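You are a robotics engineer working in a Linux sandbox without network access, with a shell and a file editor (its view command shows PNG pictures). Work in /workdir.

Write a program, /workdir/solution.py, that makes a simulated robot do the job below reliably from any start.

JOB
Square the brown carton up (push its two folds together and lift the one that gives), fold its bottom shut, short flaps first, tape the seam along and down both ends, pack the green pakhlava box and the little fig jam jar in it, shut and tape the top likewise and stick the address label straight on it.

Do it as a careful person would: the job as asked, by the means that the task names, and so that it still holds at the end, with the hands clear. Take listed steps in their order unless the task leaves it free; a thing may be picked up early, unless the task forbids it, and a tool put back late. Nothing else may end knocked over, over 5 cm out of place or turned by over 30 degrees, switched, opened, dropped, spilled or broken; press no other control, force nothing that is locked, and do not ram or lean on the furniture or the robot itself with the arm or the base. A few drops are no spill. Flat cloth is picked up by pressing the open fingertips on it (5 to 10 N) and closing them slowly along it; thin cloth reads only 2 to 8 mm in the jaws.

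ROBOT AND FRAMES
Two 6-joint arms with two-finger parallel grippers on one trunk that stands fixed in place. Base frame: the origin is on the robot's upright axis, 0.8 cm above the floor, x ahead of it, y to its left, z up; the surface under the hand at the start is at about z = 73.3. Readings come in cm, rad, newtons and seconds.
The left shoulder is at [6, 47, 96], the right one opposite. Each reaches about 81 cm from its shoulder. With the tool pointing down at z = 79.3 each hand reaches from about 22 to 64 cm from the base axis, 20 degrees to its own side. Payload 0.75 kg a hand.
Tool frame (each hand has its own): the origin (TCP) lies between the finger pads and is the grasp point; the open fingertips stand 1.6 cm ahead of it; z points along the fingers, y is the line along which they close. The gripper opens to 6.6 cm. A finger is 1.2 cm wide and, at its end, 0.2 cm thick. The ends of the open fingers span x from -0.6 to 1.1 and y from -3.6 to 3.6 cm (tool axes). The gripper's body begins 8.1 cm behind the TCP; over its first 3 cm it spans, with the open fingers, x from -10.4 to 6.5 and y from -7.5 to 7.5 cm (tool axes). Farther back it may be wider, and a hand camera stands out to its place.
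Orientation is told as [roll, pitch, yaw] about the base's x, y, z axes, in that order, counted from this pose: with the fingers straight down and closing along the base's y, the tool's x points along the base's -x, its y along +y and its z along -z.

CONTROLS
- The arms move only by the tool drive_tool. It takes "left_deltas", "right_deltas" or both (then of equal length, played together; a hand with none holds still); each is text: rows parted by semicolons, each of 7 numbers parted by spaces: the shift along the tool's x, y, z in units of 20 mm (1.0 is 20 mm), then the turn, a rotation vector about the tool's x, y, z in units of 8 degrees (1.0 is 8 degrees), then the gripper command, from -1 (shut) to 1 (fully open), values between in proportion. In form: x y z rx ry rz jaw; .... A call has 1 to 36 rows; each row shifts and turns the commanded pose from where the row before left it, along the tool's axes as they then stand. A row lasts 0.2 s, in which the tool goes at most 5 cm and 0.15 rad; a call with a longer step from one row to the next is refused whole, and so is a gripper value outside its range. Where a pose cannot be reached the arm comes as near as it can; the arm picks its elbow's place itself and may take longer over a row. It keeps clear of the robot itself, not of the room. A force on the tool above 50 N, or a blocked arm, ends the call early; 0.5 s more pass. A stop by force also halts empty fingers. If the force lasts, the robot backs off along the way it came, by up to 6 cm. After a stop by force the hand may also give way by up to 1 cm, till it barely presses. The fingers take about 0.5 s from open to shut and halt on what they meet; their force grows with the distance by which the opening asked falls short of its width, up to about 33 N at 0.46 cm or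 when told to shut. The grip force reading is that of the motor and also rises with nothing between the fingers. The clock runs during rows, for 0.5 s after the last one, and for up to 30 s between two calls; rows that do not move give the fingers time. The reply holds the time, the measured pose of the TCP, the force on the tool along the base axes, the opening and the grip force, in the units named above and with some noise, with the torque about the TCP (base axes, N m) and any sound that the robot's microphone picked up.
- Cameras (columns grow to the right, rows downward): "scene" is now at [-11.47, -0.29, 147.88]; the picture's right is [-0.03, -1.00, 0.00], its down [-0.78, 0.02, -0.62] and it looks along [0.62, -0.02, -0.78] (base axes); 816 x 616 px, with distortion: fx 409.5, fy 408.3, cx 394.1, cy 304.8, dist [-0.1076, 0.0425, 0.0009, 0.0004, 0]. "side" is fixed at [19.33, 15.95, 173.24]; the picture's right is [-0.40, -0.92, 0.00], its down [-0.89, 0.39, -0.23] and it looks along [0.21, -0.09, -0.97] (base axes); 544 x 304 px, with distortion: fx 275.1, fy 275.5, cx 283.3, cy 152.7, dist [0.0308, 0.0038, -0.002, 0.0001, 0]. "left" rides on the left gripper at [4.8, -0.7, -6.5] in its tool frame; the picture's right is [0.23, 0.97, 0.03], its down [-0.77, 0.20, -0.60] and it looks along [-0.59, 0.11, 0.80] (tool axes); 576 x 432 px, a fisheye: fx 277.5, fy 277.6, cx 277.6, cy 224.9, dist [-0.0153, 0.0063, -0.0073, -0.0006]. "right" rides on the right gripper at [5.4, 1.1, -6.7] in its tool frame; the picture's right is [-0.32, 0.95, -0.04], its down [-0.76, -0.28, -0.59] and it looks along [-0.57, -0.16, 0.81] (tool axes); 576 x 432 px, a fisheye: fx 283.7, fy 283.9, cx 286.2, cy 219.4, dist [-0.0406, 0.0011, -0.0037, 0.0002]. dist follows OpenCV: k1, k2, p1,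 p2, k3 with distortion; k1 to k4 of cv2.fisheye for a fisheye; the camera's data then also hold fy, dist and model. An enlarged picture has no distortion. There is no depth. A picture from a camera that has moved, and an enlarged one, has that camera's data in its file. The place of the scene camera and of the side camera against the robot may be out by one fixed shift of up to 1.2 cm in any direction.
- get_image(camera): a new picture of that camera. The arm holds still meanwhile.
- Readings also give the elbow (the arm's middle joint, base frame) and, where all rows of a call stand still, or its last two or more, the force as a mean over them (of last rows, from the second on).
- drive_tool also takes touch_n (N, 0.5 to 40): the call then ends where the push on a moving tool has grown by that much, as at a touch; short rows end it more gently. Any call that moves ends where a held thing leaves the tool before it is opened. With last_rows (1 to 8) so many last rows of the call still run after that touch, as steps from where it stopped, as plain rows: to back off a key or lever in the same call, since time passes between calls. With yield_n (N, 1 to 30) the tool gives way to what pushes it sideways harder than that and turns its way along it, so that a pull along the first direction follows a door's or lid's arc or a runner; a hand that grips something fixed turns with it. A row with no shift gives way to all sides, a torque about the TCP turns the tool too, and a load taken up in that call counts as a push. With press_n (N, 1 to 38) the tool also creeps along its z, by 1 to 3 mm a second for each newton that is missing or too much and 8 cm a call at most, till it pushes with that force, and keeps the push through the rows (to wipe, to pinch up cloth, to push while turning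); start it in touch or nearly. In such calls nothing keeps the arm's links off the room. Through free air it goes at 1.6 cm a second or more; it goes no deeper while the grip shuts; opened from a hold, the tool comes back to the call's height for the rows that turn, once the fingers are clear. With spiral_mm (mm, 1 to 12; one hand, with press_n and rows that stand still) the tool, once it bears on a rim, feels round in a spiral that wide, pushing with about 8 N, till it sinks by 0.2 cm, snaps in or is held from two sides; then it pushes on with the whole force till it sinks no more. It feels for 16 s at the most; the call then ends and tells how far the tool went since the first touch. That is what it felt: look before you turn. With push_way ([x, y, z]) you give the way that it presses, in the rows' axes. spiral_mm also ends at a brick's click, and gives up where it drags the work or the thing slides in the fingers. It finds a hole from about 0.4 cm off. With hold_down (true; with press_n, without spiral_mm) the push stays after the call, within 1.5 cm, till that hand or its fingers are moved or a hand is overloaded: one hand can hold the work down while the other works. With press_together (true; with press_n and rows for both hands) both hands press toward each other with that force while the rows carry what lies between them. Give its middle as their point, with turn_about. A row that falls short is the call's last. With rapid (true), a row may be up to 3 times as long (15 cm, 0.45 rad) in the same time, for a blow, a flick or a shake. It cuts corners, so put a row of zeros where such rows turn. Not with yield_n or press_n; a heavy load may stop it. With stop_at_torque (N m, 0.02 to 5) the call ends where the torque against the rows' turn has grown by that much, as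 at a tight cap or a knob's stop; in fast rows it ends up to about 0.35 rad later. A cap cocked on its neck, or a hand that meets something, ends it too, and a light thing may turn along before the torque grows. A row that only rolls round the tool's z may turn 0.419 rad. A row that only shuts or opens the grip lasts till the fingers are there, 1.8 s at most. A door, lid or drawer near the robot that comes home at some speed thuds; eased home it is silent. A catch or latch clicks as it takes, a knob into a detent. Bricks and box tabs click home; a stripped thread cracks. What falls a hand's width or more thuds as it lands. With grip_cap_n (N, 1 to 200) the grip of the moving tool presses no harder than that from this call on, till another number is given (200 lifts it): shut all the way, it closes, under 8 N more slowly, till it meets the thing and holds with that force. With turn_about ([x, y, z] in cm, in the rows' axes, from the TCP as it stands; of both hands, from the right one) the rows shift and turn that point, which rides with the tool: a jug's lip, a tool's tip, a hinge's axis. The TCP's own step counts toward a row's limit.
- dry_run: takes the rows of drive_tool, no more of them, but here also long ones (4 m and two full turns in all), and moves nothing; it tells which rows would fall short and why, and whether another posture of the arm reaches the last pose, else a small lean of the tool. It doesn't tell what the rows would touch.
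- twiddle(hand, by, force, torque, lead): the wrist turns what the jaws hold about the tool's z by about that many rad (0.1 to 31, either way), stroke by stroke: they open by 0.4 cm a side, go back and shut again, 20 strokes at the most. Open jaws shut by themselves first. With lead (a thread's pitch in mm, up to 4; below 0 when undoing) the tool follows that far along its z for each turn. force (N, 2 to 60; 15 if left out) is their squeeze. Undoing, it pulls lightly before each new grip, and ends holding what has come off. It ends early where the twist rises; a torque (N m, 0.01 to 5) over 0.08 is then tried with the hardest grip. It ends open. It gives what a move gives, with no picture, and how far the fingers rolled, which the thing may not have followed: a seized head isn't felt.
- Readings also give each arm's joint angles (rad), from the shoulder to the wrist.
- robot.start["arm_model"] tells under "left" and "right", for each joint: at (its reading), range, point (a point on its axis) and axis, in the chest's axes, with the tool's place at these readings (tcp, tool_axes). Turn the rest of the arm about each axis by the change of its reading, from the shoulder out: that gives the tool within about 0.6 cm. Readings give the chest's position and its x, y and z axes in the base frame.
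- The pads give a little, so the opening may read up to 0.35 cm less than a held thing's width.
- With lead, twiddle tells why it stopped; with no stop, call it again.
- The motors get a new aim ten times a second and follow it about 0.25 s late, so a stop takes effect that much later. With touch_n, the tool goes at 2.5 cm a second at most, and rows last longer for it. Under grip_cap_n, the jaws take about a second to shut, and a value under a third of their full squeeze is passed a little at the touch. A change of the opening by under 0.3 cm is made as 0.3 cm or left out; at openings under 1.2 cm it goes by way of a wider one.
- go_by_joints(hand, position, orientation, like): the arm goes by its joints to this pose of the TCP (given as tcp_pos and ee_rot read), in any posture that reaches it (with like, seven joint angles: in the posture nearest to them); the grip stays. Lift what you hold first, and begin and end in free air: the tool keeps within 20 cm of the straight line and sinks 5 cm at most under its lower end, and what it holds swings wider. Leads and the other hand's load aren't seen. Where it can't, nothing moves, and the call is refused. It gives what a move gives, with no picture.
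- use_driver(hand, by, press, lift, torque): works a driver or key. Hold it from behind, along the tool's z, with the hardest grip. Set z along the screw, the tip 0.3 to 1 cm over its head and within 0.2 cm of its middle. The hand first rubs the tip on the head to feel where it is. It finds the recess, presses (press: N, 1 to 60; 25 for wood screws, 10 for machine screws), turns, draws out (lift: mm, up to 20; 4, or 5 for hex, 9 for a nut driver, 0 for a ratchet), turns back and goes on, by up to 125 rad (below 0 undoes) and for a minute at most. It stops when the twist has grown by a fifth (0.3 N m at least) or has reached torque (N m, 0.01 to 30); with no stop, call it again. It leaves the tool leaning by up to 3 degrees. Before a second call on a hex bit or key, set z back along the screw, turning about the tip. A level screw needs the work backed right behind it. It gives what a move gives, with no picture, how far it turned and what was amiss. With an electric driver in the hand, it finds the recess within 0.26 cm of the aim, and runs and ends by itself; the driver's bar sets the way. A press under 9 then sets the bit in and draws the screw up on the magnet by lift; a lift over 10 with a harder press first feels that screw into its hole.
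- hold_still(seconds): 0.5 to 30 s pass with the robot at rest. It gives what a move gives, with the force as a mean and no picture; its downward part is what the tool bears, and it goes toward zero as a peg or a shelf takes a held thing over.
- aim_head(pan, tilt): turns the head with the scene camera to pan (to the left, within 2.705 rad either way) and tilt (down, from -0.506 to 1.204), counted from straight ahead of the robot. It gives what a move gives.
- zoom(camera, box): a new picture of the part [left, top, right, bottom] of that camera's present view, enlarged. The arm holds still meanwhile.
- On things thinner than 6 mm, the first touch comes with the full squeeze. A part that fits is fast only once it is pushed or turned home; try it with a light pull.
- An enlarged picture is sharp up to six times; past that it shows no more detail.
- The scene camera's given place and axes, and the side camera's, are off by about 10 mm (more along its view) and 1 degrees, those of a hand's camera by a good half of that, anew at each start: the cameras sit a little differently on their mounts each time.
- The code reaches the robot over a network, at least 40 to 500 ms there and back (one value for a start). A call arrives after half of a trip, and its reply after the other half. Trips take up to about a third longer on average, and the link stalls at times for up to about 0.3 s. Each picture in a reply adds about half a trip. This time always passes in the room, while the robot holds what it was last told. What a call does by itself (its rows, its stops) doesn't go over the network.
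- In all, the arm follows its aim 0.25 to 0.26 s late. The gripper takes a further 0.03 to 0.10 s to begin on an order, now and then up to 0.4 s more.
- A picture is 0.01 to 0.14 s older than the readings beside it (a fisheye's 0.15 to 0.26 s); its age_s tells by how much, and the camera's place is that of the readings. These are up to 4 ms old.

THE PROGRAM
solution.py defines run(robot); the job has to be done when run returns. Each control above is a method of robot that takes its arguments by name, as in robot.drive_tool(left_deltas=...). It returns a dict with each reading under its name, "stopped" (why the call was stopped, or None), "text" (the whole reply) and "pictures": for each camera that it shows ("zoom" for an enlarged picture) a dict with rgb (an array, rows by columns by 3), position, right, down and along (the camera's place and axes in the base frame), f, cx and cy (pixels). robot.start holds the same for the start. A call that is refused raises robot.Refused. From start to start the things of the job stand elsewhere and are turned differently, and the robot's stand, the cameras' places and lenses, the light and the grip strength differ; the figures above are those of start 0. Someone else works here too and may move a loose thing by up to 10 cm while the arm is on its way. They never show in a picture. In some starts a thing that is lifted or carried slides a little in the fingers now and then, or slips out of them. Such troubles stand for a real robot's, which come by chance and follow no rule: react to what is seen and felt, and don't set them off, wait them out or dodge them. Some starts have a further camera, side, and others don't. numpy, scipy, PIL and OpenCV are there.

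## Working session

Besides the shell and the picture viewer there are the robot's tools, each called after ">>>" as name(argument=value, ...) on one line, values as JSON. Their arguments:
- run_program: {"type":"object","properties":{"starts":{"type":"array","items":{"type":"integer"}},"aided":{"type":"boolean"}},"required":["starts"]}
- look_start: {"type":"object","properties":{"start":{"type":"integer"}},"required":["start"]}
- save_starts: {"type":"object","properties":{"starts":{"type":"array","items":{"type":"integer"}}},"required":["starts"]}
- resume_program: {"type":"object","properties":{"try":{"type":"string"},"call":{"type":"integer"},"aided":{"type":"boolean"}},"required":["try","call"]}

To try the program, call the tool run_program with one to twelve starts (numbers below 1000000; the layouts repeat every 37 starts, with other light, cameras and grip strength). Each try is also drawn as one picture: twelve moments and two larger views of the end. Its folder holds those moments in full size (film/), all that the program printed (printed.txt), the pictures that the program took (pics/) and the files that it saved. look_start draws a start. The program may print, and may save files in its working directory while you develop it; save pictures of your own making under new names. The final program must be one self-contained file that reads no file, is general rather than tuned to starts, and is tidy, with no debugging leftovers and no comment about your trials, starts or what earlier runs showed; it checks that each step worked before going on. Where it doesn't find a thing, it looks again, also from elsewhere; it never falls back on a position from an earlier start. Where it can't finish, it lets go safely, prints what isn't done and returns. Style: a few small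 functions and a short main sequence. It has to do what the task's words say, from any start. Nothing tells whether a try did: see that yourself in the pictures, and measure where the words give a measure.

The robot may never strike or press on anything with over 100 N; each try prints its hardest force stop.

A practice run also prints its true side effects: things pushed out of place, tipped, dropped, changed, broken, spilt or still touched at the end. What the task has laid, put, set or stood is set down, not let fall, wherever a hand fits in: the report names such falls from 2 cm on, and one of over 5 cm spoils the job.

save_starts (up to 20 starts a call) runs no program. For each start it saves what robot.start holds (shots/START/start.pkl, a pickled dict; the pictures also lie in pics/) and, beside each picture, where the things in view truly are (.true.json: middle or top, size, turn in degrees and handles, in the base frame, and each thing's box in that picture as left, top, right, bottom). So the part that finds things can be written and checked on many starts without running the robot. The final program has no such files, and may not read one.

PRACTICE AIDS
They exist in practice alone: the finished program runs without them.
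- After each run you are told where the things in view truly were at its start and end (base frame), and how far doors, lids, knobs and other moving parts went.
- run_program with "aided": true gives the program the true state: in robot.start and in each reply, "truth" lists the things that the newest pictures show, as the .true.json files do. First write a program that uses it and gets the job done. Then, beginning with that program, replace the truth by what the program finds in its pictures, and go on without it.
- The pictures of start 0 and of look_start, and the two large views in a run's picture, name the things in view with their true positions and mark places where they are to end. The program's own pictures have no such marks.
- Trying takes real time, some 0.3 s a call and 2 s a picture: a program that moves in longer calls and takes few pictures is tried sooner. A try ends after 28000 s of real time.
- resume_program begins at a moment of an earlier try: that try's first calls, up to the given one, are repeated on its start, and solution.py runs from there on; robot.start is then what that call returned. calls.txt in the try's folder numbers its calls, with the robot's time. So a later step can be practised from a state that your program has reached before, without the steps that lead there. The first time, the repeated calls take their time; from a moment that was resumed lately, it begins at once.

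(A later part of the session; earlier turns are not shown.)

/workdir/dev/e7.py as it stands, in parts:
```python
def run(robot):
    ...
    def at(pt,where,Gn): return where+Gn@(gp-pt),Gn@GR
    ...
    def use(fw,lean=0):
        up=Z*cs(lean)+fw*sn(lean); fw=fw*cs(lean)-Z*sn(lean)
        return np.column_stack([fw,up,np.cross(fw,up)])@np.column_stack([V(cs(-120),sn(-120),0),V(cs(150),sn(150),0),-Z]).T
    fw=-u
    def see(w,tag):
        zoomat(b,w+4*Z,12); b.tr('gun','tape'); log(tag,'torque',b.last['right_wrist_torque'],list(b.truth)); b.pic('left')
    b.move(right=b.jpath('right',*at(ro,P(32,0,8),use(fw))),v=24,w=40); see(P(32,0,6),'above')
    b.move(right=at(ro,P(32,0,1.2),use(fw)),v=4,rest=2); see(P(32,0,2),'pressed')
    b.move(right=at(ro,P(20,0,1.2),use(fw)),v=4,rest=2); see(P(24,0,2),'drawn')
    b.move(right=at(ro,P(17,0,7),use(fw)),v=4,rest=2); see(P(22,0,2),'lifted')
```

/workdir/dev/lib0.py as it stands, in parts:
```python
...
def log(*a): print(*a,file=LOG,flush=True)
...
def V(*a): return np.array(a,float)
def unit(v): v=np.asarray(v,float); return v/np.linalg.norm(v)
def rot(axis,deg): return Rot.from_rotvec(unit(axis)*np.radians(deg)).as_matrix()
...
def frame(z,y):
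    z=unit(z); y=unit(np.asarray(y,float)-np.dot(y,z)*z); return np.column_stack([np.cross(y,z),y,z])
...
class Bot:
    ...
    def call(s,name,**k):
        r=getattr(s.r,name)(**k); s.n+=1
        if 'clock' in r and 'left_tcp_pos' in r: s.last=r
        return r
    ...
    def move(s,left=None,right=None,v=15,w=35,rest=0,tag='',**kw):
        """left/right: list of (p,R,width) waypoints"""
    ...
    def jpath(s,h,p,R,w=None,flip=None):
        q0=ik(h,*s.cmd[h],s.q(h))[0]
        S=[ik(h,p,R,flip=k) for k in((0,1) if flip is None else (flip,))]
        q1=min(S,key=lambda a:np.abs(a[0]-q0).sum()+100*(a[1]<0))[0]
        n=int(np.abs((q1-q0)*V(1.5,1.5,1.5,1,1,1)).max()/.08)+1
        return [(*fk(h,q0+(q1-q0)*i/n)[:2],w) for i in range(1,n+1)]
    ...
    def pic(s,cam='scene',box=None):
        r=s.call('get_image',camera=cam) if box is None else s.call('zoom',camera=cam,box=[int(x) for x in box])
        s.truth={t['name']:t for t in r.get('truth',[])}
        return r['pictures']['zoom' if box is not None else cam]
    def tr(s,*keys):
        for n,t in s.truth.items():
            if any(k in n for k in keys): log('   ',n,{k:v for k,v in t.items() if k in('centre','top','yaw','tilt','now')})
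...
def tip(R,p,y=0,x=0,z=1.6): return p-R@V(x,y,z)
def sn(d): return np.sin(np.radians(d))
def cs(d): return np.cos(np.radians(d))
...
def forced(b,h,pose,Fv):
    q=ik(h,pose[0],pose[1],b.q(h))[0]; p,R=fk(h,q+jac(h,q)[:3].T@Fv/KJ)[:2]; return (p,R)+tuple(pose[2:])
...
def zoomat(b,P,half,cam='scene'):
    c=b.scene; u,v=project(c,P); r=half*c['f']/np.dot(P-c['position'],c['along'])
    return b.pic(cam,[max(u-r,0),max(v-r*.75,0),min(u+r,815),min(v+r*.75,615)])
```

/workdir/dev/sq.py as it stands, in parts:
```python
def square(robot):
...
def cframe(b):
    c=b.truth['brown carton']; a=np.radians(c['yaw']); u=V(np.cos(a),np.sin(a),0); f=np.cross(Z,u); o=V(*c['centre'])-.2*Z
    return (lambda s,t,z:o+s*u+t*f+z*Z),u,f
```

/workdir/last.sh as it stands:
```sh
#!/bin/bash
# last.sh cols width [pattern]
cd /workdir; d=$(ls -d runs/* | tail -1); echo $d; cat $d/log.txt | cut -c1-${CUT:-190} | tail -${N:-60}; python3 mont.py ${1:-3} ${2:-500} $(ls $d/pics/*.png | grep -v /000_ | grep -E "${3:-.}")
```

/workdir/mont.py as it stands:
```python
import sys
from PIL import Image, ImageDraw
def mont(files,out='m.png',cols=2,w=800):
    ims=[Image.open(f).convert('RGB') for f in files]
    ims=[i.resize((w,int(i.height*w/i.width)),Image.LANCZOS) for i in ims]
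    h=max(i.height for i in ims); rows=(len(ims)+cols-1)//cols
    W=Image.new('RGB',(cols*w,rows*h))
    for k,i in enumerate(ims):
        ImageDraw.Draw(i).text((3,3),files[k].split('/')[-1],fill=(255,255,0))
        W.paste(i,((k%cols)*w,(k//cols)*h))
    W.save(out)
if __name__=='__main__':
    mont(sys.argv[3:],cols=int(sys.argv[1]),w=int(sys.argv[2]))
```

```bash
cd /workdir && N=32 CUT=150 ./last.sh 3 520
```

```text
runs/018_start0
1  l p 42.2,3.0,84.5 e -0.1,0.4,-0.0 F -7,7,3 w 0.0
1  r p 44.6,-43.9,83.7 e 0.2,0.3,0.2 F 2,-1,4 w 4.9
2  l p 43.0,2.2,75.6 e 0.7,-0.4,2.0 F -8,10,21 w 0.0
2  r p 44.5,-43.8,75.7 e 0.2,0.4,0.4 F 1,-0,4 w 4.9
3  r p 44.5,-43.8,75.6 e 0.2,0.4,0.3 F 3,-1,6 w 2.26
5  r p 43.9,-44.0,96.0 e -0.4,0.1,-1.5 F 1,1,-9 w 2.17
6  r p 47.3,-21.2,99.0 e 0.2,0.0,-0.0 F 0,3,-1 w 2.17
    red tape gun {'centre': [47.9, -23.5, 96.3], 'yaw': -60.0, 'tilt': 96}
above torque [0.32, -0.1, -0.18] ['brown carton', 'green pakhlava box', 'brown carton inside', 'little fig jam jar', 'address label', 'brown carton le
9  r p 47.1,-21.0,92.9 e -0.0,0.2,0.7 F -4,-4,9 w 2.17
    red tape gun {'centre': [47.8, -23.4, 90.4], 'yaw': -60.0, 'tilt': 97}
pressed torque [-0.42, 0.32, -0.04] ['brown carton', 'green pakhlava box', 'brown carton inside', 'little fig jam jar', 'address label', 'brown carton
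12  r p 45.1,-9.7,92.8 e 0.1,-0.3,0.6 F -3,-6,4 w 2.17
    red tape gun {'centre': [45.7, -12.2, 90.4], 'yaw': -60.0, 'tilt': 97}
drawn torque [-0.25, -0.29, -0.06] ['brown carton', 'green pakhlava box', 'brown carton inside', 'little fig jam jar', 'address label', 'brown carton 
15  r p 44.4,-6.7,95.9 e -0.1,-0.3,-2.1 F 1,1,-12 w 2.17
    red tape gun {'centre': [44.8, -9.3, 93.5], 'yaw': -63.0, 'tilt': 95}
lifted torque [0.27, -0.19, -0.09] ['brown carton', 'green pakhlava box', 'brown carton inside', 'little fig jam jar', 'address label', 'brown carton 
```

View /workdir/m.png

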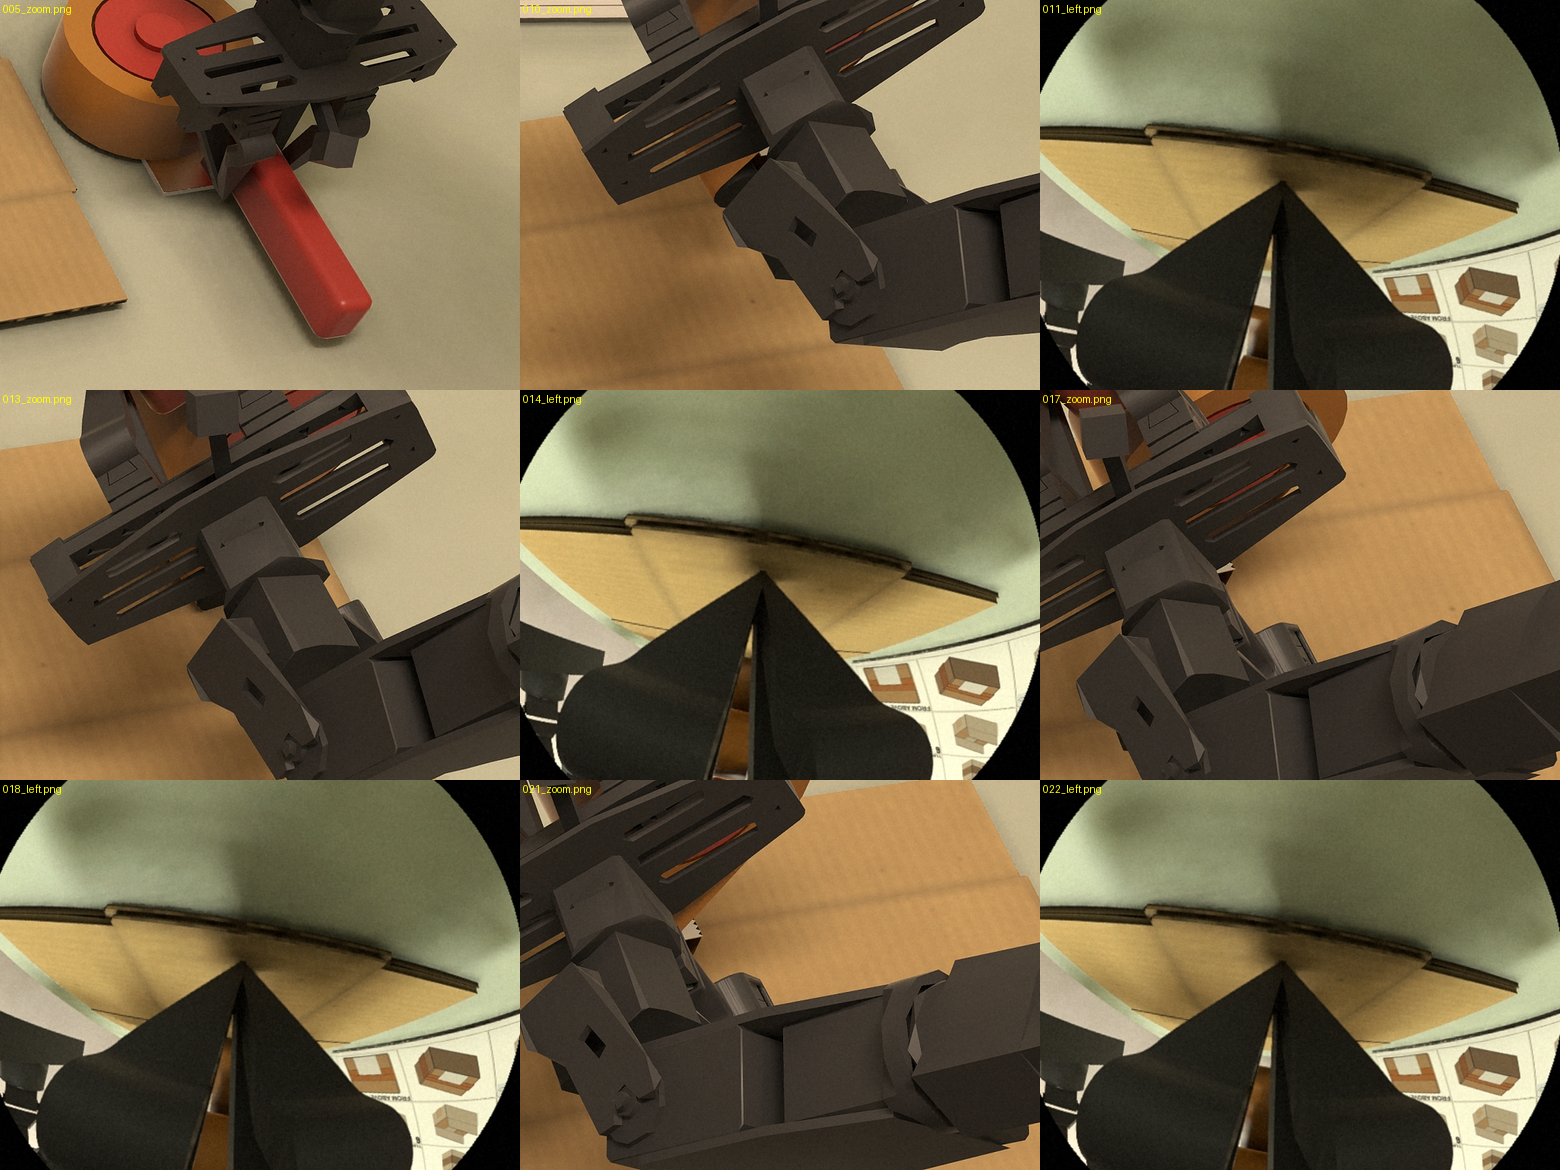

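```bash
cd /workdir && ls runs/018_start0/film; python3 mont.py 2 760 runs/018_start0/film/0[89]* runs/018_start0/film/1*
```

```text
00_0s.png
01_7s.png
02_7s.png
03_13s.png
04_13s.png
05_21s.png
06_21s.png
07_26s.png
08_26s.png
09_31s.png
10_31s.png
11_36s.png
```

View /workdir/m.png

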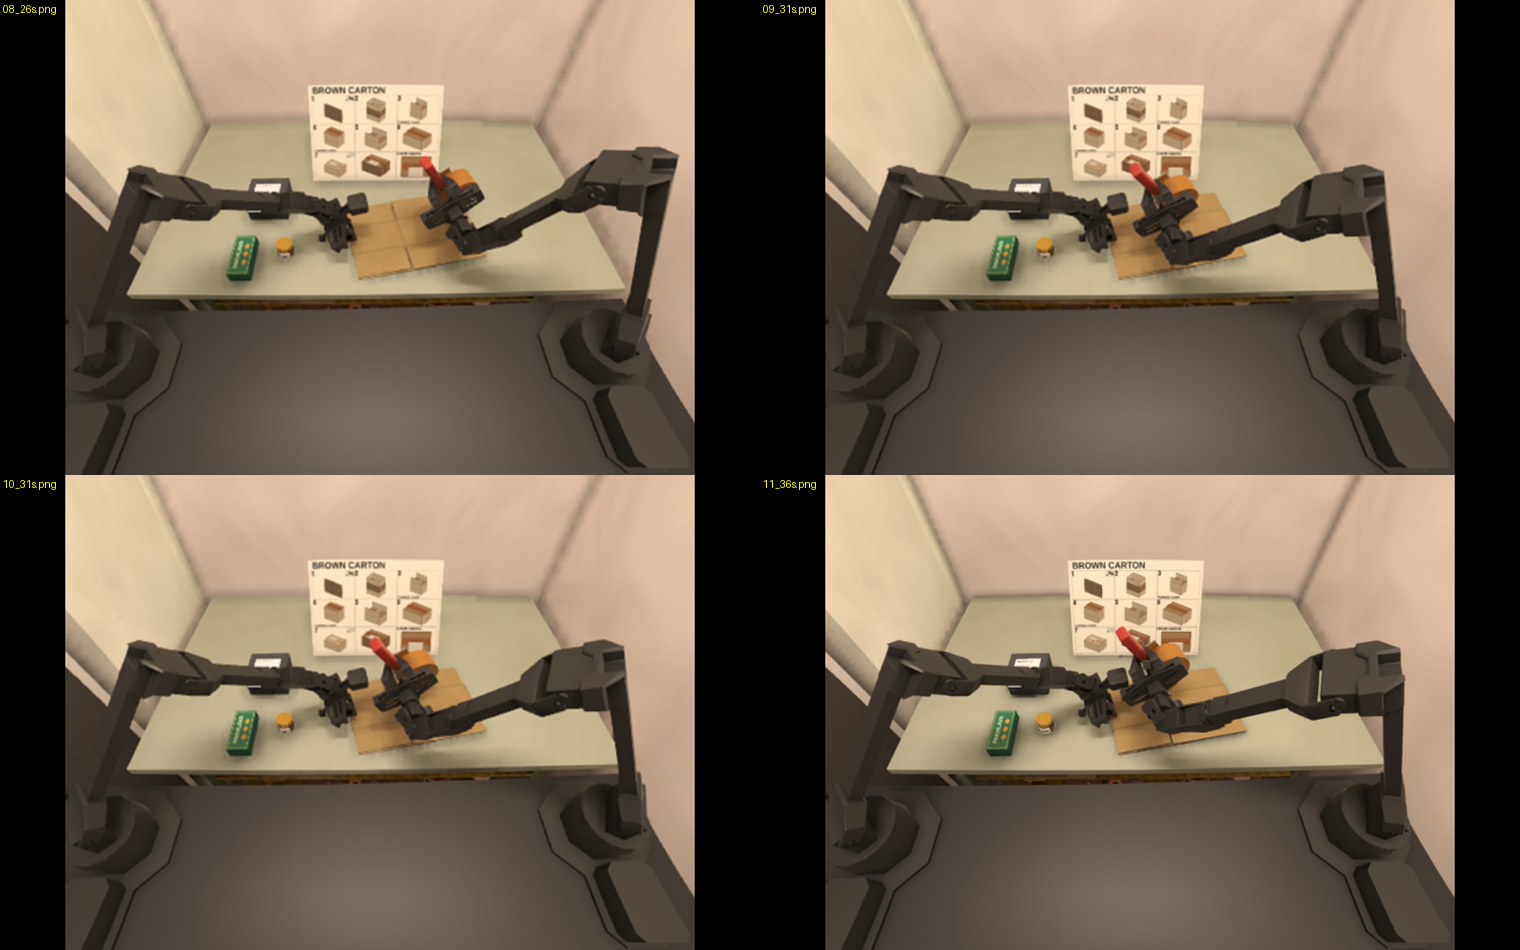

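```bash
cd /workdir && python3 - <<'E'
s=open('dev/e7.py').read()
i=s.index("    def see(w,tag)")
s=s[:i]+'''    def see(w,tag):
        zoomat(b,w+4*Z,18); b.tr('gun','tape'); log(tag,'torque',b.last['right_wrist_torque']); b.pic('right')
    b.move(right=b.jpath('right',*at(ro,P(32,0,8),use(fw))),v=24,w=40)
    for lean,t in((0,0),(35,8),(-25,-8)):
        b.move(right=at(ro,P(33,t,8),use(fw,lean)))
        b.move(right=at(ro,P(33,t,-.5),use(fw,lean)),v=4,rest=2)
        b.move(right=at(ro,P(23,t,-.5),use(fw,lean)),v=4,rest=2); see(P(24,0,2),'drawn')
        b.move(right=at(ro,P(23,t,9),use(fw,lean)),v=8)
    b.move(right=at(ro,P(50,0,20),use(fw))); see(P(22,0,0),'away')
'''
open('dev/e7.py','w').write(s)
E
cat dev/lib0.py dev/e7.py > solution.py; python3 dev/fake.py 0
```

```text
UNREACHABLE  right 7 [ 50.24 -38.93 111.  ] [ 0.18 -0.22  2.33 -3.12  0.55 -0.54] -0.16150379071679088Traceback (most recent call last):
  File "/workdir/dev/fake.py", line 23, in <module>
    try: M['run'](Fake(sys.argv[1])); print('fake ok')
         ~~~~~~~~^^^^^^^^^^^^^^^^^^^
  File "/workdir/solution.py", line 183, in run
    b.move(right=at(ro,P(50,0,20),use(fw))); see(P(22,0,0),'away')
    ~~~~~~^^^^^^^^^^^^^^^^^^^^^^^^^^^^^^^^^
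  File "/workdir/solution.py", line 73, in move
    if m<0: log('UNREACHABLE',tag,h,i,p,q2,m); raise SystemError('reach')
                                               ^^^^^^^^^^^^^^^^^^^^^^^^^^
SystemError: reach
```

>>> run_program(starts=[0], aided=true)

```text
start 0: the program crashed; ended at 59 s after 24 calls; force stops 1, the hardest at 50 N; side effects: pc gun is still touched; picture: runs/019_start0/film.png
truly, at the start (base frame, cm): brown carton middle [44.0, -7.0, 73.4], turned -80.0 degrees; green pakhlava box middle [37.1, 32.1, 75.0], turned 0.0 degrees; brown carton inside top [39.6, -7.8, 81.1], turned -80.0 degrees; little fig jam jar middle [39.6, 20.7, 75.6], turned -108.0 degrees; address label middle [54.5, 27.6, 80.8], turned -91.0 degrees; label feeder middle [57.1, 27.6, 77.0], turned -91.0 degrees; brown carton left bottom flap middle [35.0, -5.0, 74.1], turned to 0.0 degrees (shut 90.0, open 0.0); brown carton front bottom flap middle [35.2, -8.6, 73.4], turned to 0.0 degrees (shut 90.0, open 0.0); brown carton left wall middle [43.4, -3.6, 74.1], turned to 2.0 degrees (shut 90.0, open 0.0); brown carton back bottom flap middle [37.8, -23.3, 74.3], turned to 0.0 degrees (shut 90.0, open 0.0); brown carton back wall middle [46.6, -21.8, 74.3], turned to 178.0 degrees (shut 90.0, open 0.0); brown carton left top flap middle [51.8, -2.1, 74.1], turned to 0.0 degrees (shut 90.0, open 0.0); brown carton front top flap middle [52.7, -5.5, 73.4], turned to 0.0 degrees (shut 90.0, open 0.0); brown carton back top flap middle [55.3, -20.3, 74.3], turned to 0.0 degrees (shut 90.0, open 0.0); red tape gun middle [48.4, -41.6, 76.1], turned 11.0 degrees
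truly, at the end (base frame, cm): brown carton middle [44.7, -8.2, 73.4], turned -80.0 degrees; green pakhlava box middle [37.1, 32.1, 75.0], turned 0.0 degrees; brown carton inside top [40.3, -8.9, 81.1], turned -80.0 degrees; little fig jam jar middle [39.6, 20.7, 75.6], turned -108.0 degrees; address label middle [54.5, 27.6, 80.8], turned -91.0 degrees; brown carton left wall middle [44.1, -4.7, 74.1], turned to 2.0 degrees (shut 90.0, open 0.0); red tape gun middle [38.7, -23.1, 96.2], turned -51.0 degrees; brown carton left bottom flap middle [35.8, -6.1, 74.1], turned to 0.0 degrees (shut 90.0, open 0.0); brown carton left top flap middle [52.5, -3.3, 74.1], turned to 0.0 degrees (shut 90.0, open 0.0); brown carton front bottom flap middle [36.0, -9.7, 73.4], turned to 0.1 degrees (shut 90.0, open 0.0); brown carton front top flap middle [53.5, -6.7, 73.4], turned to 0.0 degrees (shut 90.0, open 0.0); brown carton back wall middle [47.2, -23.0, 74.3], turned to 178.0 degrees (shut 90.0, open 0.0); brown carton back bottom flap middle [38.5, -24.5, 74.3], turned to 0.5 degrees (shut 90.0, open 0.0); brown carton back top flap middle [56.0, -21.5, 74.3], turned to 0.4 degrees (shut 90.0, open 0.0); brown carton right bottom flap middle [39.5, -27.9, 73.7], turned to -0.1 degrees (shut 90.0, open 0.0); label feeder middle [57.1, 27.6, 77.0], turned -91.0 degrees
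truly, parts that move: brown carton left bottom flap turns from 90 (shut) to 0 (open) degrees: 0 at the start, 0 to 0 on the way, 0 at the end; brown carton front bottom flap turns from 90 (shut) to 0 (open) degrees: 0 at the start, 0 to 0.1 on the way, 0.1 at the end; brown carton left wall turns from 90 (shut) to 0 (open) degrees: 2 at the start, 2 to 2.1 on the way, 2 at the end; brown carton back bottom flap turns from 90 (shut) to 0 (open) degrees: 0 at the start, 0 to 0.5 on the way, 0.5 at the end; brown carton back wall turns from 90 (shut) to 0 (open) degrees: 178 at the start, 178 to 178 on the way, 178 at the end; brown carton left top flap turns from 90 (shut) to 0 (open) degrees: 0 at the start, 0 to 0 on the way, 0 at the end; brown carton front top flap turns from 90 (shut) to 0 (open) degrees: 0 at the start, 0 to 0 on the way, 0 at the end; brown carton back top flap turns from 90 (shut) to 0 (open) degrees: 0 at the start, 0 to 0.5 on the way, 0.4 at the end
Traceback (most recent call last):
  File "solution.py", line 183, in run
    b.move(right=at(ro,P(50,0,20),use(fw))); see(P(22,0,0),'away')
    ~~~~~~^^^^^^^^^^^^^^^^^^^^^^^^^^^^^^^^^
  File "solution.py", line 73, in move
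    if m<0: log('UNREACHABLE',tag,h,i,p,q2,m); raise SystemError('reach')
                                               ^^^^^^^^^^^^^^^^^^^^^^^^^^
SystemError: reach
```

```bash
cd /workdir && N=26 CUT=110 ./last.sh 3 500
```

```text
runs/019_start0
1  r p 44.6,-43.9,83.7 e 0.2,0.3,0.2 F 2,-1,4 w 4.9
2  l p 43.0,2.2,75.6 e 0.7,-0.4,2.0 F -8,10,21 w 0.0
2  r p 44.5,-43.8,75.7 e 0.2,0.4,0.4 F 1,-0,4 w 4.9
3  r p 44.5,-43.8,75.6 e 0.2,0.4,0.3 F 3,-1,6 w 2.26
5  r p 43.9,-44.0,96.0 e -0.4,0.1,-1.5 F 1,1,-9 w 2.17
6  r p 47.3,-21.2,99.0 e 0.2,0.0,-0.0 F 0,3,-1 w 2.17
7  r p 47.4,-22.2,98.3 e 0.1,0.0,-0.7 F 4,4,-8 w 2.17
8  r p 47.3,-21.3,92.2 e 0.0,0.9,1.7 F -1,0,14 w 2.2
9  r p 45.9,-12.5,91.7 e 0.3,-0.2,1.2 F -2,-5,10 w 2.23
    red tape gun {'centre': [46.6, -15.3, 89.8], 'yaw': -60.0, 'tilt': 98}
drawn torque [-0.94, -0.63, -0.05]
12  r p 45.5,-12.5,98.0 e -0.0,-0.1,-2.0 F 1,1,-12 w 2.17
13  r p 53.3,-12.0,91.5 e -0.3,-0.1,-0.6 F -6,-5,-0 w 2.17
14  r p 53.5,-11.5,84.0 e -0.1,0.4,0.5 F -4,-4,8 w 2.17
15  r p 52.6,-2.6,84.2 e 0.8,-0.5,0.6 F -5,-9,7 w 2.17
    red tape gun {'centre': [53.2, -6.1, 84.8], 'yaw': -68.0, 'tilt': 93}
drawn torque [-0.69, -0.38, -0.04]
18  r p 51.7,-2.9,84.1 e -0.2,-0.8,-9.0 F -1,-2,0 w 2.17
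   TEXT ['stopped in row 6 (right hand): the force on the tool passed its limit at 50 N (the readings are from
19  r p 40.6,-31.5,99.5 e -0.2,0.1,-0.5 F 4,5,-12 w 2.17
20  r p 41.2,-31.8,94.0 e 0.4,-0.2,2.5 F -3,-4,34 w 2.17
21  r p 39.5,-21.9,94.2 e 0.4,-0.2,2.6 F -2,-6,24 w 2.17
    red tape gun {'centre': [39.6, -22.4, 90.0], 'yaw': 2.0, 'tilt': 98}
drawn torque [0.38, -0.17, 0.05]
24  r p 38.8,-22.0,100.0 e -0.2,-0.3,-1.1 F -0,0,-12 w 2.17
UNREACHABLE  right 7 [ 50.24 -38.93 111.  ] [ 0.18 -0.22  2.33 -3.12  0.55 -0.54] -0.16150379071679088
```

View /workdir/m.png

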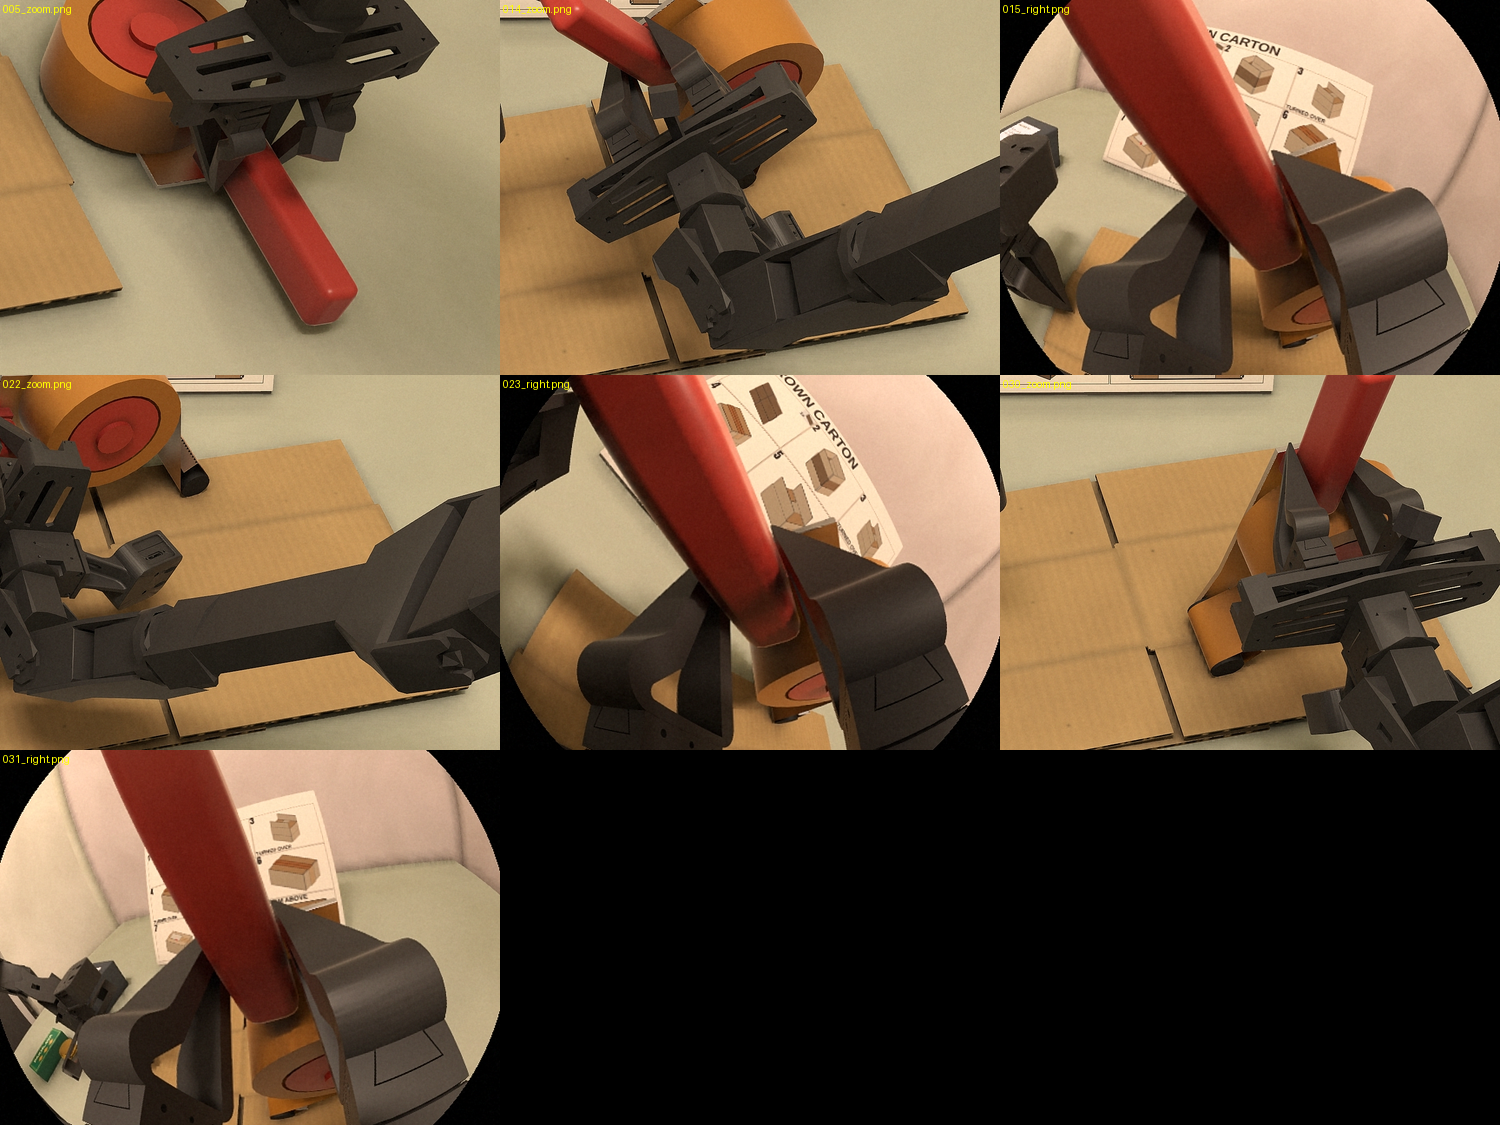

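```bash
cd /workdir
cat > dev/e8.py <<'E'
def run(robot):
    b,see=square(robot)
    P,u,f=cframe(b)
    def lp(phi,r=5,z=6):
        be=np.interp(phi,[0,90,135],[10,40,70]); d=u*cs(be)+f*sn(be); R=frame(d*cs(30)-Z*sn(30),np.cross(Z,d))
        return tip(R,P(-11.2+r*sn(phi),-4.65-r*cs(phi),z)),R,0
    b.move(left=[b.lp(-3,3,44),lp(-35)],v=10); see('free')
    for top in(60,90,140):
        A=list(np.arange(0,top+1,10))
        b.move(left=[lp(a) for a in A],v=6); see('at %d'%top)
        b.move(left=[lp(a) for a in A[::-2]+[-30]],v=8,rest=5); see('back')
    p,R=b.cmd['right']; b.move(right=(p+4*Z+5*u,),rest=10); see('released')
    b.call('hold_still',seconds=20); see('20')
E
cat dev/lib0.py dev/sq.py dev/e8.py > solution.py; python3 dev/fake.py 3
```

```text
UNREACHABLE  left 4 [29.43  3.52 79.43] [ 1.03  0.55  2.15  2.92  0.49 -3.03] -0.06853083573099461Traceback (most recent call last):
  File "/workdir/dev/fake.py", line 23, in <module>
    try: M['run'](Fake(sys.argv[1])); print('fake ok')
         ~~~~~~~~^^^^^^^^^^^^^^^^^^^
  File "/workdir/solution.py", line 190, in run
    b.move(left=[b.lp(-3,3,44),lp(-35)],v=10); see('free')
    ~~~~~~^^^^^^^^^^^^^^^^^^^^^^^^^^^^^^^^^^^
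  File "/workdir/solution.py", line 73, in move
    if m<0: log('UNREACHABLE',tag,h,i,p,q2,m); raise SystemError('reach')
                                               ^^^^^^^^^^^^^^^^^^^^^^^^^^
SystemError: reach
```

```bash
cd /workdir && python3 - <<'E'
s=open('dev/e8.py').read()
s=s.replace("b.move(left=[b.lp(-3,3,44),lp(-35)],v=10)","b.move(left=[b.lp(-4,8,44)],v=10); b.move(left=b.jpath('left',*lp(-35,z=9),flip=1),v=24,w=40)").replace("z=6):","z=7):")
open('dev/e8.py','w').write(s)
E
cat dev/lib0.py dev/sq.py dev/e8.py > solution.py; python3 dev/fake.py 3
```

```text
fake ok
```

>>> run_program(starts=[3], aided=true)

```text
start 3: the program ran to its end; ended at 74 s after 30 calls; force stops 0; side effects: none; picture: runs/020_start3/film.png
truly, at the start (base frame, cm): brown carton middle [39.1, -11.7, 74.3], turned -72.0 degrees; green pakhlava box middle [34.1, 31.5, 75.9], turned -30.0 degrees; brown carton inside top [34.8, -13.1, 82.0], turned -72.0 degrees; little fig jam jar middle [32.5, 20.8, 76.7], turned -97.0 degrees; address label middle [51.8, 21.5, 81.7], turned -56.0 degrees; brown carton left bottom flap middle [29.9, -10.9, 75.0], turned to 0.0 degrees (shut 90.0, open 0.0); brown carton left wall middle [38.0, -8.4, 75.0], turned to 2.0 degrees (shut 90.0, open 0.0); brown carton front bottom flap middle [30.6, -14.4, 74.3], turned to 0.0 degrees (shut 90.0, open 0.0); brown carton left top flap middle [46.1, -5.8, 75.0], turned to 0.0 degrees (shut 90.0, open 0.0); brown carton front top flap middle [47.5, -9.0, 74.3], turned to 0.0 degrees (shut 90.0, open 0.0); brown carton back bottom flap middle [35.2, -28.7, 75.2], turned to 0.0 degrees (shut 90.0, open 0.0); brown carton back wall middle [43.6, -26.0, 75.2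], turned to 178.0 degrees (shut 90.0, open 0.0); label feeder middle [54.0, 22.9, 77.9], turned -56.0 degrees; brown carton back top flap middle [52.1, -23.3, 75.2], turned to 0.0 degrees (shut 90.0, open 0.0)
truly, at the end (base frame, cm): brown carton middle [42.1, -3.0, 74.6], turned -93.0 degrees; green pakhlava box middle [34.1, 31.5, 75.9], turned -30.0 degrees; brown carton inside top [37.9, -2.8, 82.4], turned -93.0 degrees; little fig jam jar middle [32.5, 20.8, 76.7], turned -97.0 degrees; address label middle [51.8, 21.5, 81.7], turned -56.0 degrees; brown carton left bottom flap middle [34.6, 5.0, 81.9], turned to 25.7 degrees (shut 90.0, open 0.0); brown carton front bottom flap middle [33.2, -2.6, 74.5], turned to -4.5 degrees (shut 90.0, open 0.0); brown carton right wall middle [41.6, -16.1, 82.0], turned to 75.2 degrees (shut 90.0, open 0.0); brown carton back bottom flap middle [33.5, -6.4, 89.7], turned to 0.0 degrees (shut 90.0, open 0.0); brown carton right top flap middle [50.1, -16.5, 81.7], turned to -0.0 degrees (shut 90.0, open 0.0); brown carton right bottom flap middle [33.2, -15.7, 82.2], turned to -0.0 degrees (shut 90.0, open 0.0); brown carton left wall middle [42.8, 6.2, 82.1], turned to 75.2 degrees (shut 90.0, open 0.0); brown carton back wall middle [42.3, -6.9, 89.4], turned to 104.8 degrees (shut 90.0, open 0.0); brown carton back top flap middle [51.2, -7.3, 89.2], turned to 0.0 degrees (shut 90.0, open 0.0); brown carton left top flap middle [51.2, 5.8, 81.8], turned to 0.0 degrees (shut 90.0, open 0.0); brown carton front top flap middle [51.0, -3.5, 74.4], turned to 1.0 degrees (shut 90.0, open 0.0)
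truly, parts that move: brown carton left bottom flap turns from 90 (shut) to 0 (open) degrees: 0 at the start, 0 to 48.8 on the way, 25.7 at the end; brown carton left wall turns from 90 (shut) to 0 (open) degrees: 2 at the start, 2 to 92.9 on the way, 75.2 at the end; brown carton front bottom flap turns from 90 (shut) to 0 (open) degrees: 0 at the start, -4.5 to 0 on the way, -4.5 at the end; brown carton left top flap turns from 90 (shut) to 0 (open) degrees: 0 at the start, 0 to 0 on the way, 0 at the end; brown carton front top flap turns from 90 (shut) to 0 (open) degrees: 0 at the start, 0 to 1 on the way, 1 at the end; brown carton back bottom flap turns from 90 (shut) to 0 (open) degrees: 0 at the start, 0 to 0 on the way, 0 at the end; brown carton back wall turns from 90 (shut) to 0 (open) degrees: 178 at the start, 87.1 to 178 on the way, 104.8 at the end; brown carton back top flap turns from 90 (shut) to 0 (open) degrees: 0 at the start, 0 to 0 on the way, 0 at the end
```

```bash
cd /workdir && N=60 CUT=110 ./last.sh 4 390 | grep -E "TRUTH|TEXT"
```

```text
  5 TRUTH slid 37.9,-7.4,74.5 -73.0 1 wb=178 wl=2
  7 TRUTH 2 38.2,-7.2,74.4 -72.0 0 wb=177 wl=2
  9 TRUTH 20 38.3,-7.4,75.1 -72.0 3 tf=0 wb=170 wl=9
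  11 TRUTH 92 38.5,-7.5,74.7 -72.0 2 tf=0 wb=87 wl=92 wr=92
  14 TRUTH free 38.4,-7.4,74.3 -72.0 0 tf=0 wb=89 wl=90 wr=90
  16 TRUTH at 60 39.4,-7.4,74.3 -76.0 0 bl=48 tf=0 wb=89 wl=90 wr=90
  18 TRUTH back 39.4,-7.4,74.3 -76.0 0 bl=22 tf=0 wb=89 wl=91 wr=91
  20 TRUTH at 90 42.0,-4.1,74.4 -90.0 1 bf=-1 bl=25 tf=0 wb=98 wl=81 wr=81
  22 TRUTH back 42.0,-3.9,74.4 -90.0 1 bf=-1 bl=25 tf=0 wb=99 wl=81 wr=81
  24 TRUTH at 140 42.1,-3.1,74.4 -93.0 1 bf=-2 bl=25 tf=1 wb=100 wl=79 wr=79
  26 TRUTH back 42.1,-3.0,74.5 -93.0 1 bf=-3 bl=25 tf=1 wb=101 wl=78 wr=78
  28 TRUTH released 42.1,-3.0,74.6 -93.0 2 bf=-4 bl=25 tf=1 wb=104 wl=75 wr=75
  30 TRUTH 20 42.1,-3.0,74.6 -93.0 2 bf=-4 bl=25 tf=1 wb=104 wl=75 wr=75
```

View /workdir/m.png

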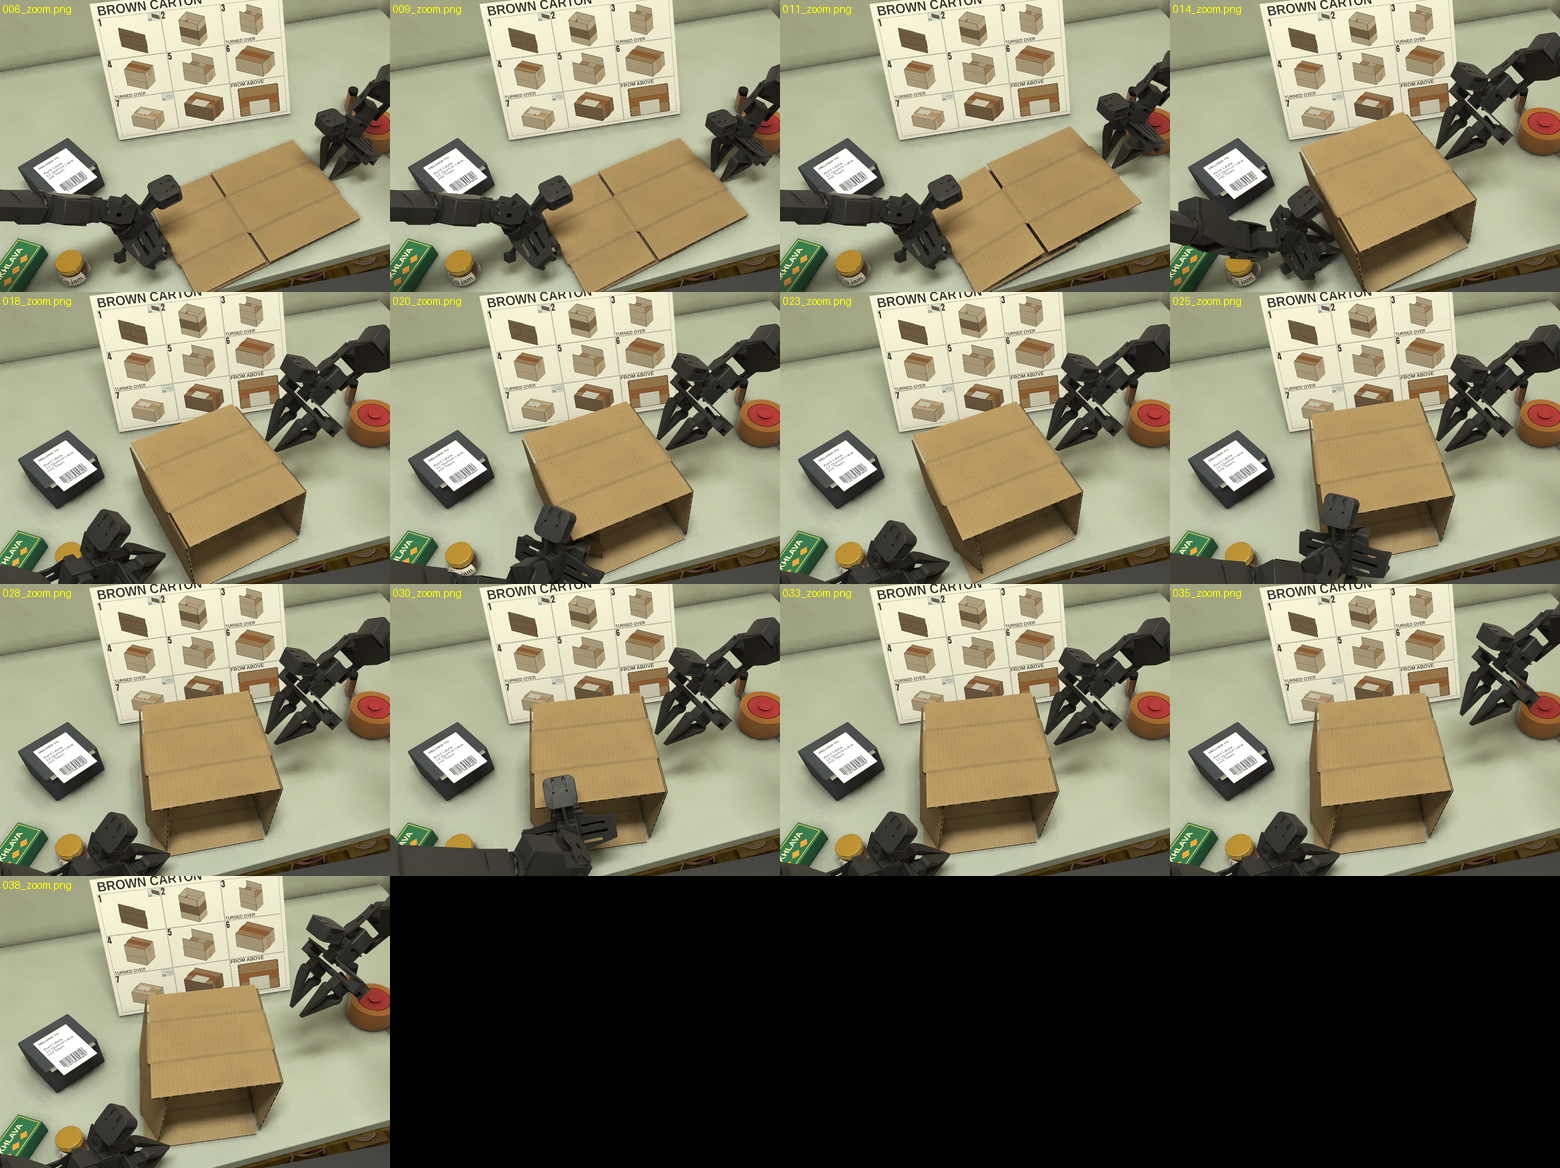

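```bash
cd /workdir
cat > dev/e9.py <<'E'
def axes(yaw): u=V(cs(yaw),sn(yaw),0); return u,np.cross(Z,u)
def both(b,L,**k): return b.move(left=[a[0] for a in L],right=[a[1] for a in L],**k)
def hold(b,c,yaw,psi,n,e=(44,40),pitch=0,w=3,tl=-1.0,a=4.6,gap=0):
    u,f=axes(yaw); A=rot(u,psi); t,h=A@f,A@Z; out=[]; d=unit(u*11.4+h*a)
    for hand,k,el in(('left',1,e[0]),('right',-1,e[1])):
        R=rot(h,k*pitch)@frame(k*u*cs(el)-h*sn(el),k*t)
        out.append(forced(b,hand,(tip(R,c-k*((11.4+gap)*u+a*h)+tl*t,y=k*w/2),R,w),k*d*n))
    return out
def run(robot):
    b,see=square(robot)
    P,u,f=cframe(b); yaw=b.truth['brown carton']['yaw']; zt=74.1; c=P(0,0,0); c[2]=zt+7.9
    b.move(left=[b.lp(-1.5,1.5,44),hold(b,c,yaw,0,0,gap=1,tl=0)[0],hold(b,c,yaw,0,0,tl=0)[0]],v=8)
    both(b,[hold(b,c,yaw,0,0,tl=0)],v=3); see('placed')
    both(b,[hold(b,c,yaw,0,7,tl=0)],v=3); see('held')
    c1=V(38,-6,zt+12.75); y1=-88
    both(b,[hold(b,c+4*Z,yaw,0,7,tl=0),hold(b,c1+5*Z,y1,0,7,tl=0)],v=8); see('lifted')
    both(b,[hold(b,c1+5*Z,y1,-90*t,7,(44-44*t,40-40*t),tl=0) for t in np.linspace(.1,1,10)],v=8); see('turned')
    both(b,[hold(b,c1-.5*Z,y1,-90,7,(0,0),tl=0)],v=4); see('down')
    H=lambda p,w:hold(b,c1-.5*Z,y1,-90,5,(0,0),p,w,tl=0)
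    both(b,[H(15,3),H(15,6.6),H(30,6.6)],v=4); see('30')
    both(b,[H(45,6.6),H(60,6.6)],v=4); see('60')
E
cat dev/lib0.py dev/sq.py dev/e9.py > solution.py; python3 dev/fake.py 3
```

```text
fake ok
```

>>> run_program(starts=[3], aided=true)

```text
start 3: the program ran to its end; ended at 37 s after 26 calls; force stops 0; side effects: pc carton back is still touched; pc carton right is still touched; picture: runs/021_start3/film.png
truly, at the start (base frame, cm): brown carton middle [39.1, -11.7, 74.3], turned -72.0 degrees; green pakhlava box middle [34.1, 31.5, 75.9], turned -30.0 degrees; brown carton inside top [34.8, -13.1, 82.0], turned -72.0 degrees; little fig jam jar middle [32.5, 20.8, 76.7], turned -97.0 degrees; address label middle [51.8, 21.5, 81.7], turned -56.0 degrees; brown carton left bottom flap middle [29.9, -10.9, 75.0], turned to 0.0 degrees (shut 90.0, open 0.0); brown carton left wall middle [38.0, -8.4, 75.0], turned to 2.0 degrees (shut 90.0, open 0.0); brown carton front bottom flap middle [30.6, -14.4, 74.3], turned to 0.0 degrees (shut 90.0, open 0.0); brown carton left top flap middle [46.1, -5.8, 75.0], turned to 0.0 degrees (shut 90.0, open 0.0); brown carton front top flap middle [47.5, -9.0, 74.3], turned to 0.0 degrees (shut 90.0, open 0.0); brown carton back bottom flap middle [35.2, -28.7, 75.2], turned to 0.0 degrees (shut 90.0, open 0.0); brown carton back wall middle [43.6, -26.0, 75.2], turned to 178.0 degrees (shut 90.0, open 0.0); label feeder middle [54.0, 22.9, 77.9], turned -56.0 degrees; brown carton back top flap middle [52.1, -23.3, 75.2], turned to 0.0 degrees (shut 90.0, open 0.0)
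truly, at the end (base frame, cm): brown carton middle [36.8, 0.9, 79.8], turned -64.0 degrees; green pakhlava box middle [34.1, 31.5, 75.9], turned -30.0 degrees; brown carton inside top [31.1, 2.4, 86.5], turned -64.0 degrees; little fig jam jar middle [32.5, 20.8, 76.7], turned -97.0 degrees; address label middle [51.8, 21.5, 81.7], turned -56.0 degrees; brown carton right wall middle [42.4, -10.4, 92.3], turned to 35.8 degrees (shut 90.0, open 0.0); brown carton right bottom flap middle [34.8, -14.2, 92.3], turned to -0.0 degrees (shut 90.0, open 0.0); brown carton left wall middle [33.8, 6.9, 81.4], turned to 35.8 degrees (shut 90.0, open 0.0); brown carton back wall middle [39.4, -4.4, 93.8], turned to 144.2 degrees (shut 90.0, open 0.0); brown carton right top flap middle [50.0, -6.7, 92.3], turned to -0.0 degrees (shut 90.0, open 0.0); brown carton left bottom flap middle [26.2, 3.1, 81.4], turned to 0.0 degrees (shut 90.0, open 0.0); brown carton back bottom flap middle [31.4, -8.4, 93.8], turned to 0.0 degrees (shut 90.0, open 0.0); brown carton front bottom flap middle [28.8, -3.1, 79.8], turned to 0.0 degrees (shut 90.0, open 0.0); brown carton left top flap middle [41.4, 10.7, 81.4], turned to 0.0 degrees (shut 90.0, open 0.0); brown carton back top flap middle [47.4, -0.5, 93.8], turned to 0.0 degrees (shut 90.0, open 0.0); brown carton front top flap middle [44.7, 4.9, 79.9], turned to 0.6 degrees (shut 90.0, open 0.0)
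truly, parts that move: brown carton left bottom flap turns from 90 (shut) to 0 (open) degrees: 0 at the start, 0 to 0 on the way, 0 at the end; brown carton left wall turns from 90 (shut) to 0 (open) degrees: 2 at the start, 2 to 93 on the way, 35.8 at the end; brown carton front bottom flap turns from 90 (shut) to 0 (open) degrees: 0 at the start, 0 to 0 on the way, 0 at the end; brown carton left top flap turns from 90 (shut) to 0 (open) degrees: 0 at the start, 0 to 0 on the way, 0 at the end; brown carton front top flap turns from 90 (shut) to 0 (open) degrees: 0 at the start, 0 to 0.6 on the way, 0.6 at the end; brown carton back bottom flap turns from 90 (shut) to 0 (open) degrees: 0 at the start, 0 to 0 on the way, 0 at the end; brown carton back wall turns from 90 (shut) to 0 (open) degrees: 178 at the start, 87 to 178 on the way, 144.2 at the end; brown carton back top flap turns from 90 (shut) to 0 (open) degrees: 0 at the start, 0 to 0 on the way, 0 at the end
```

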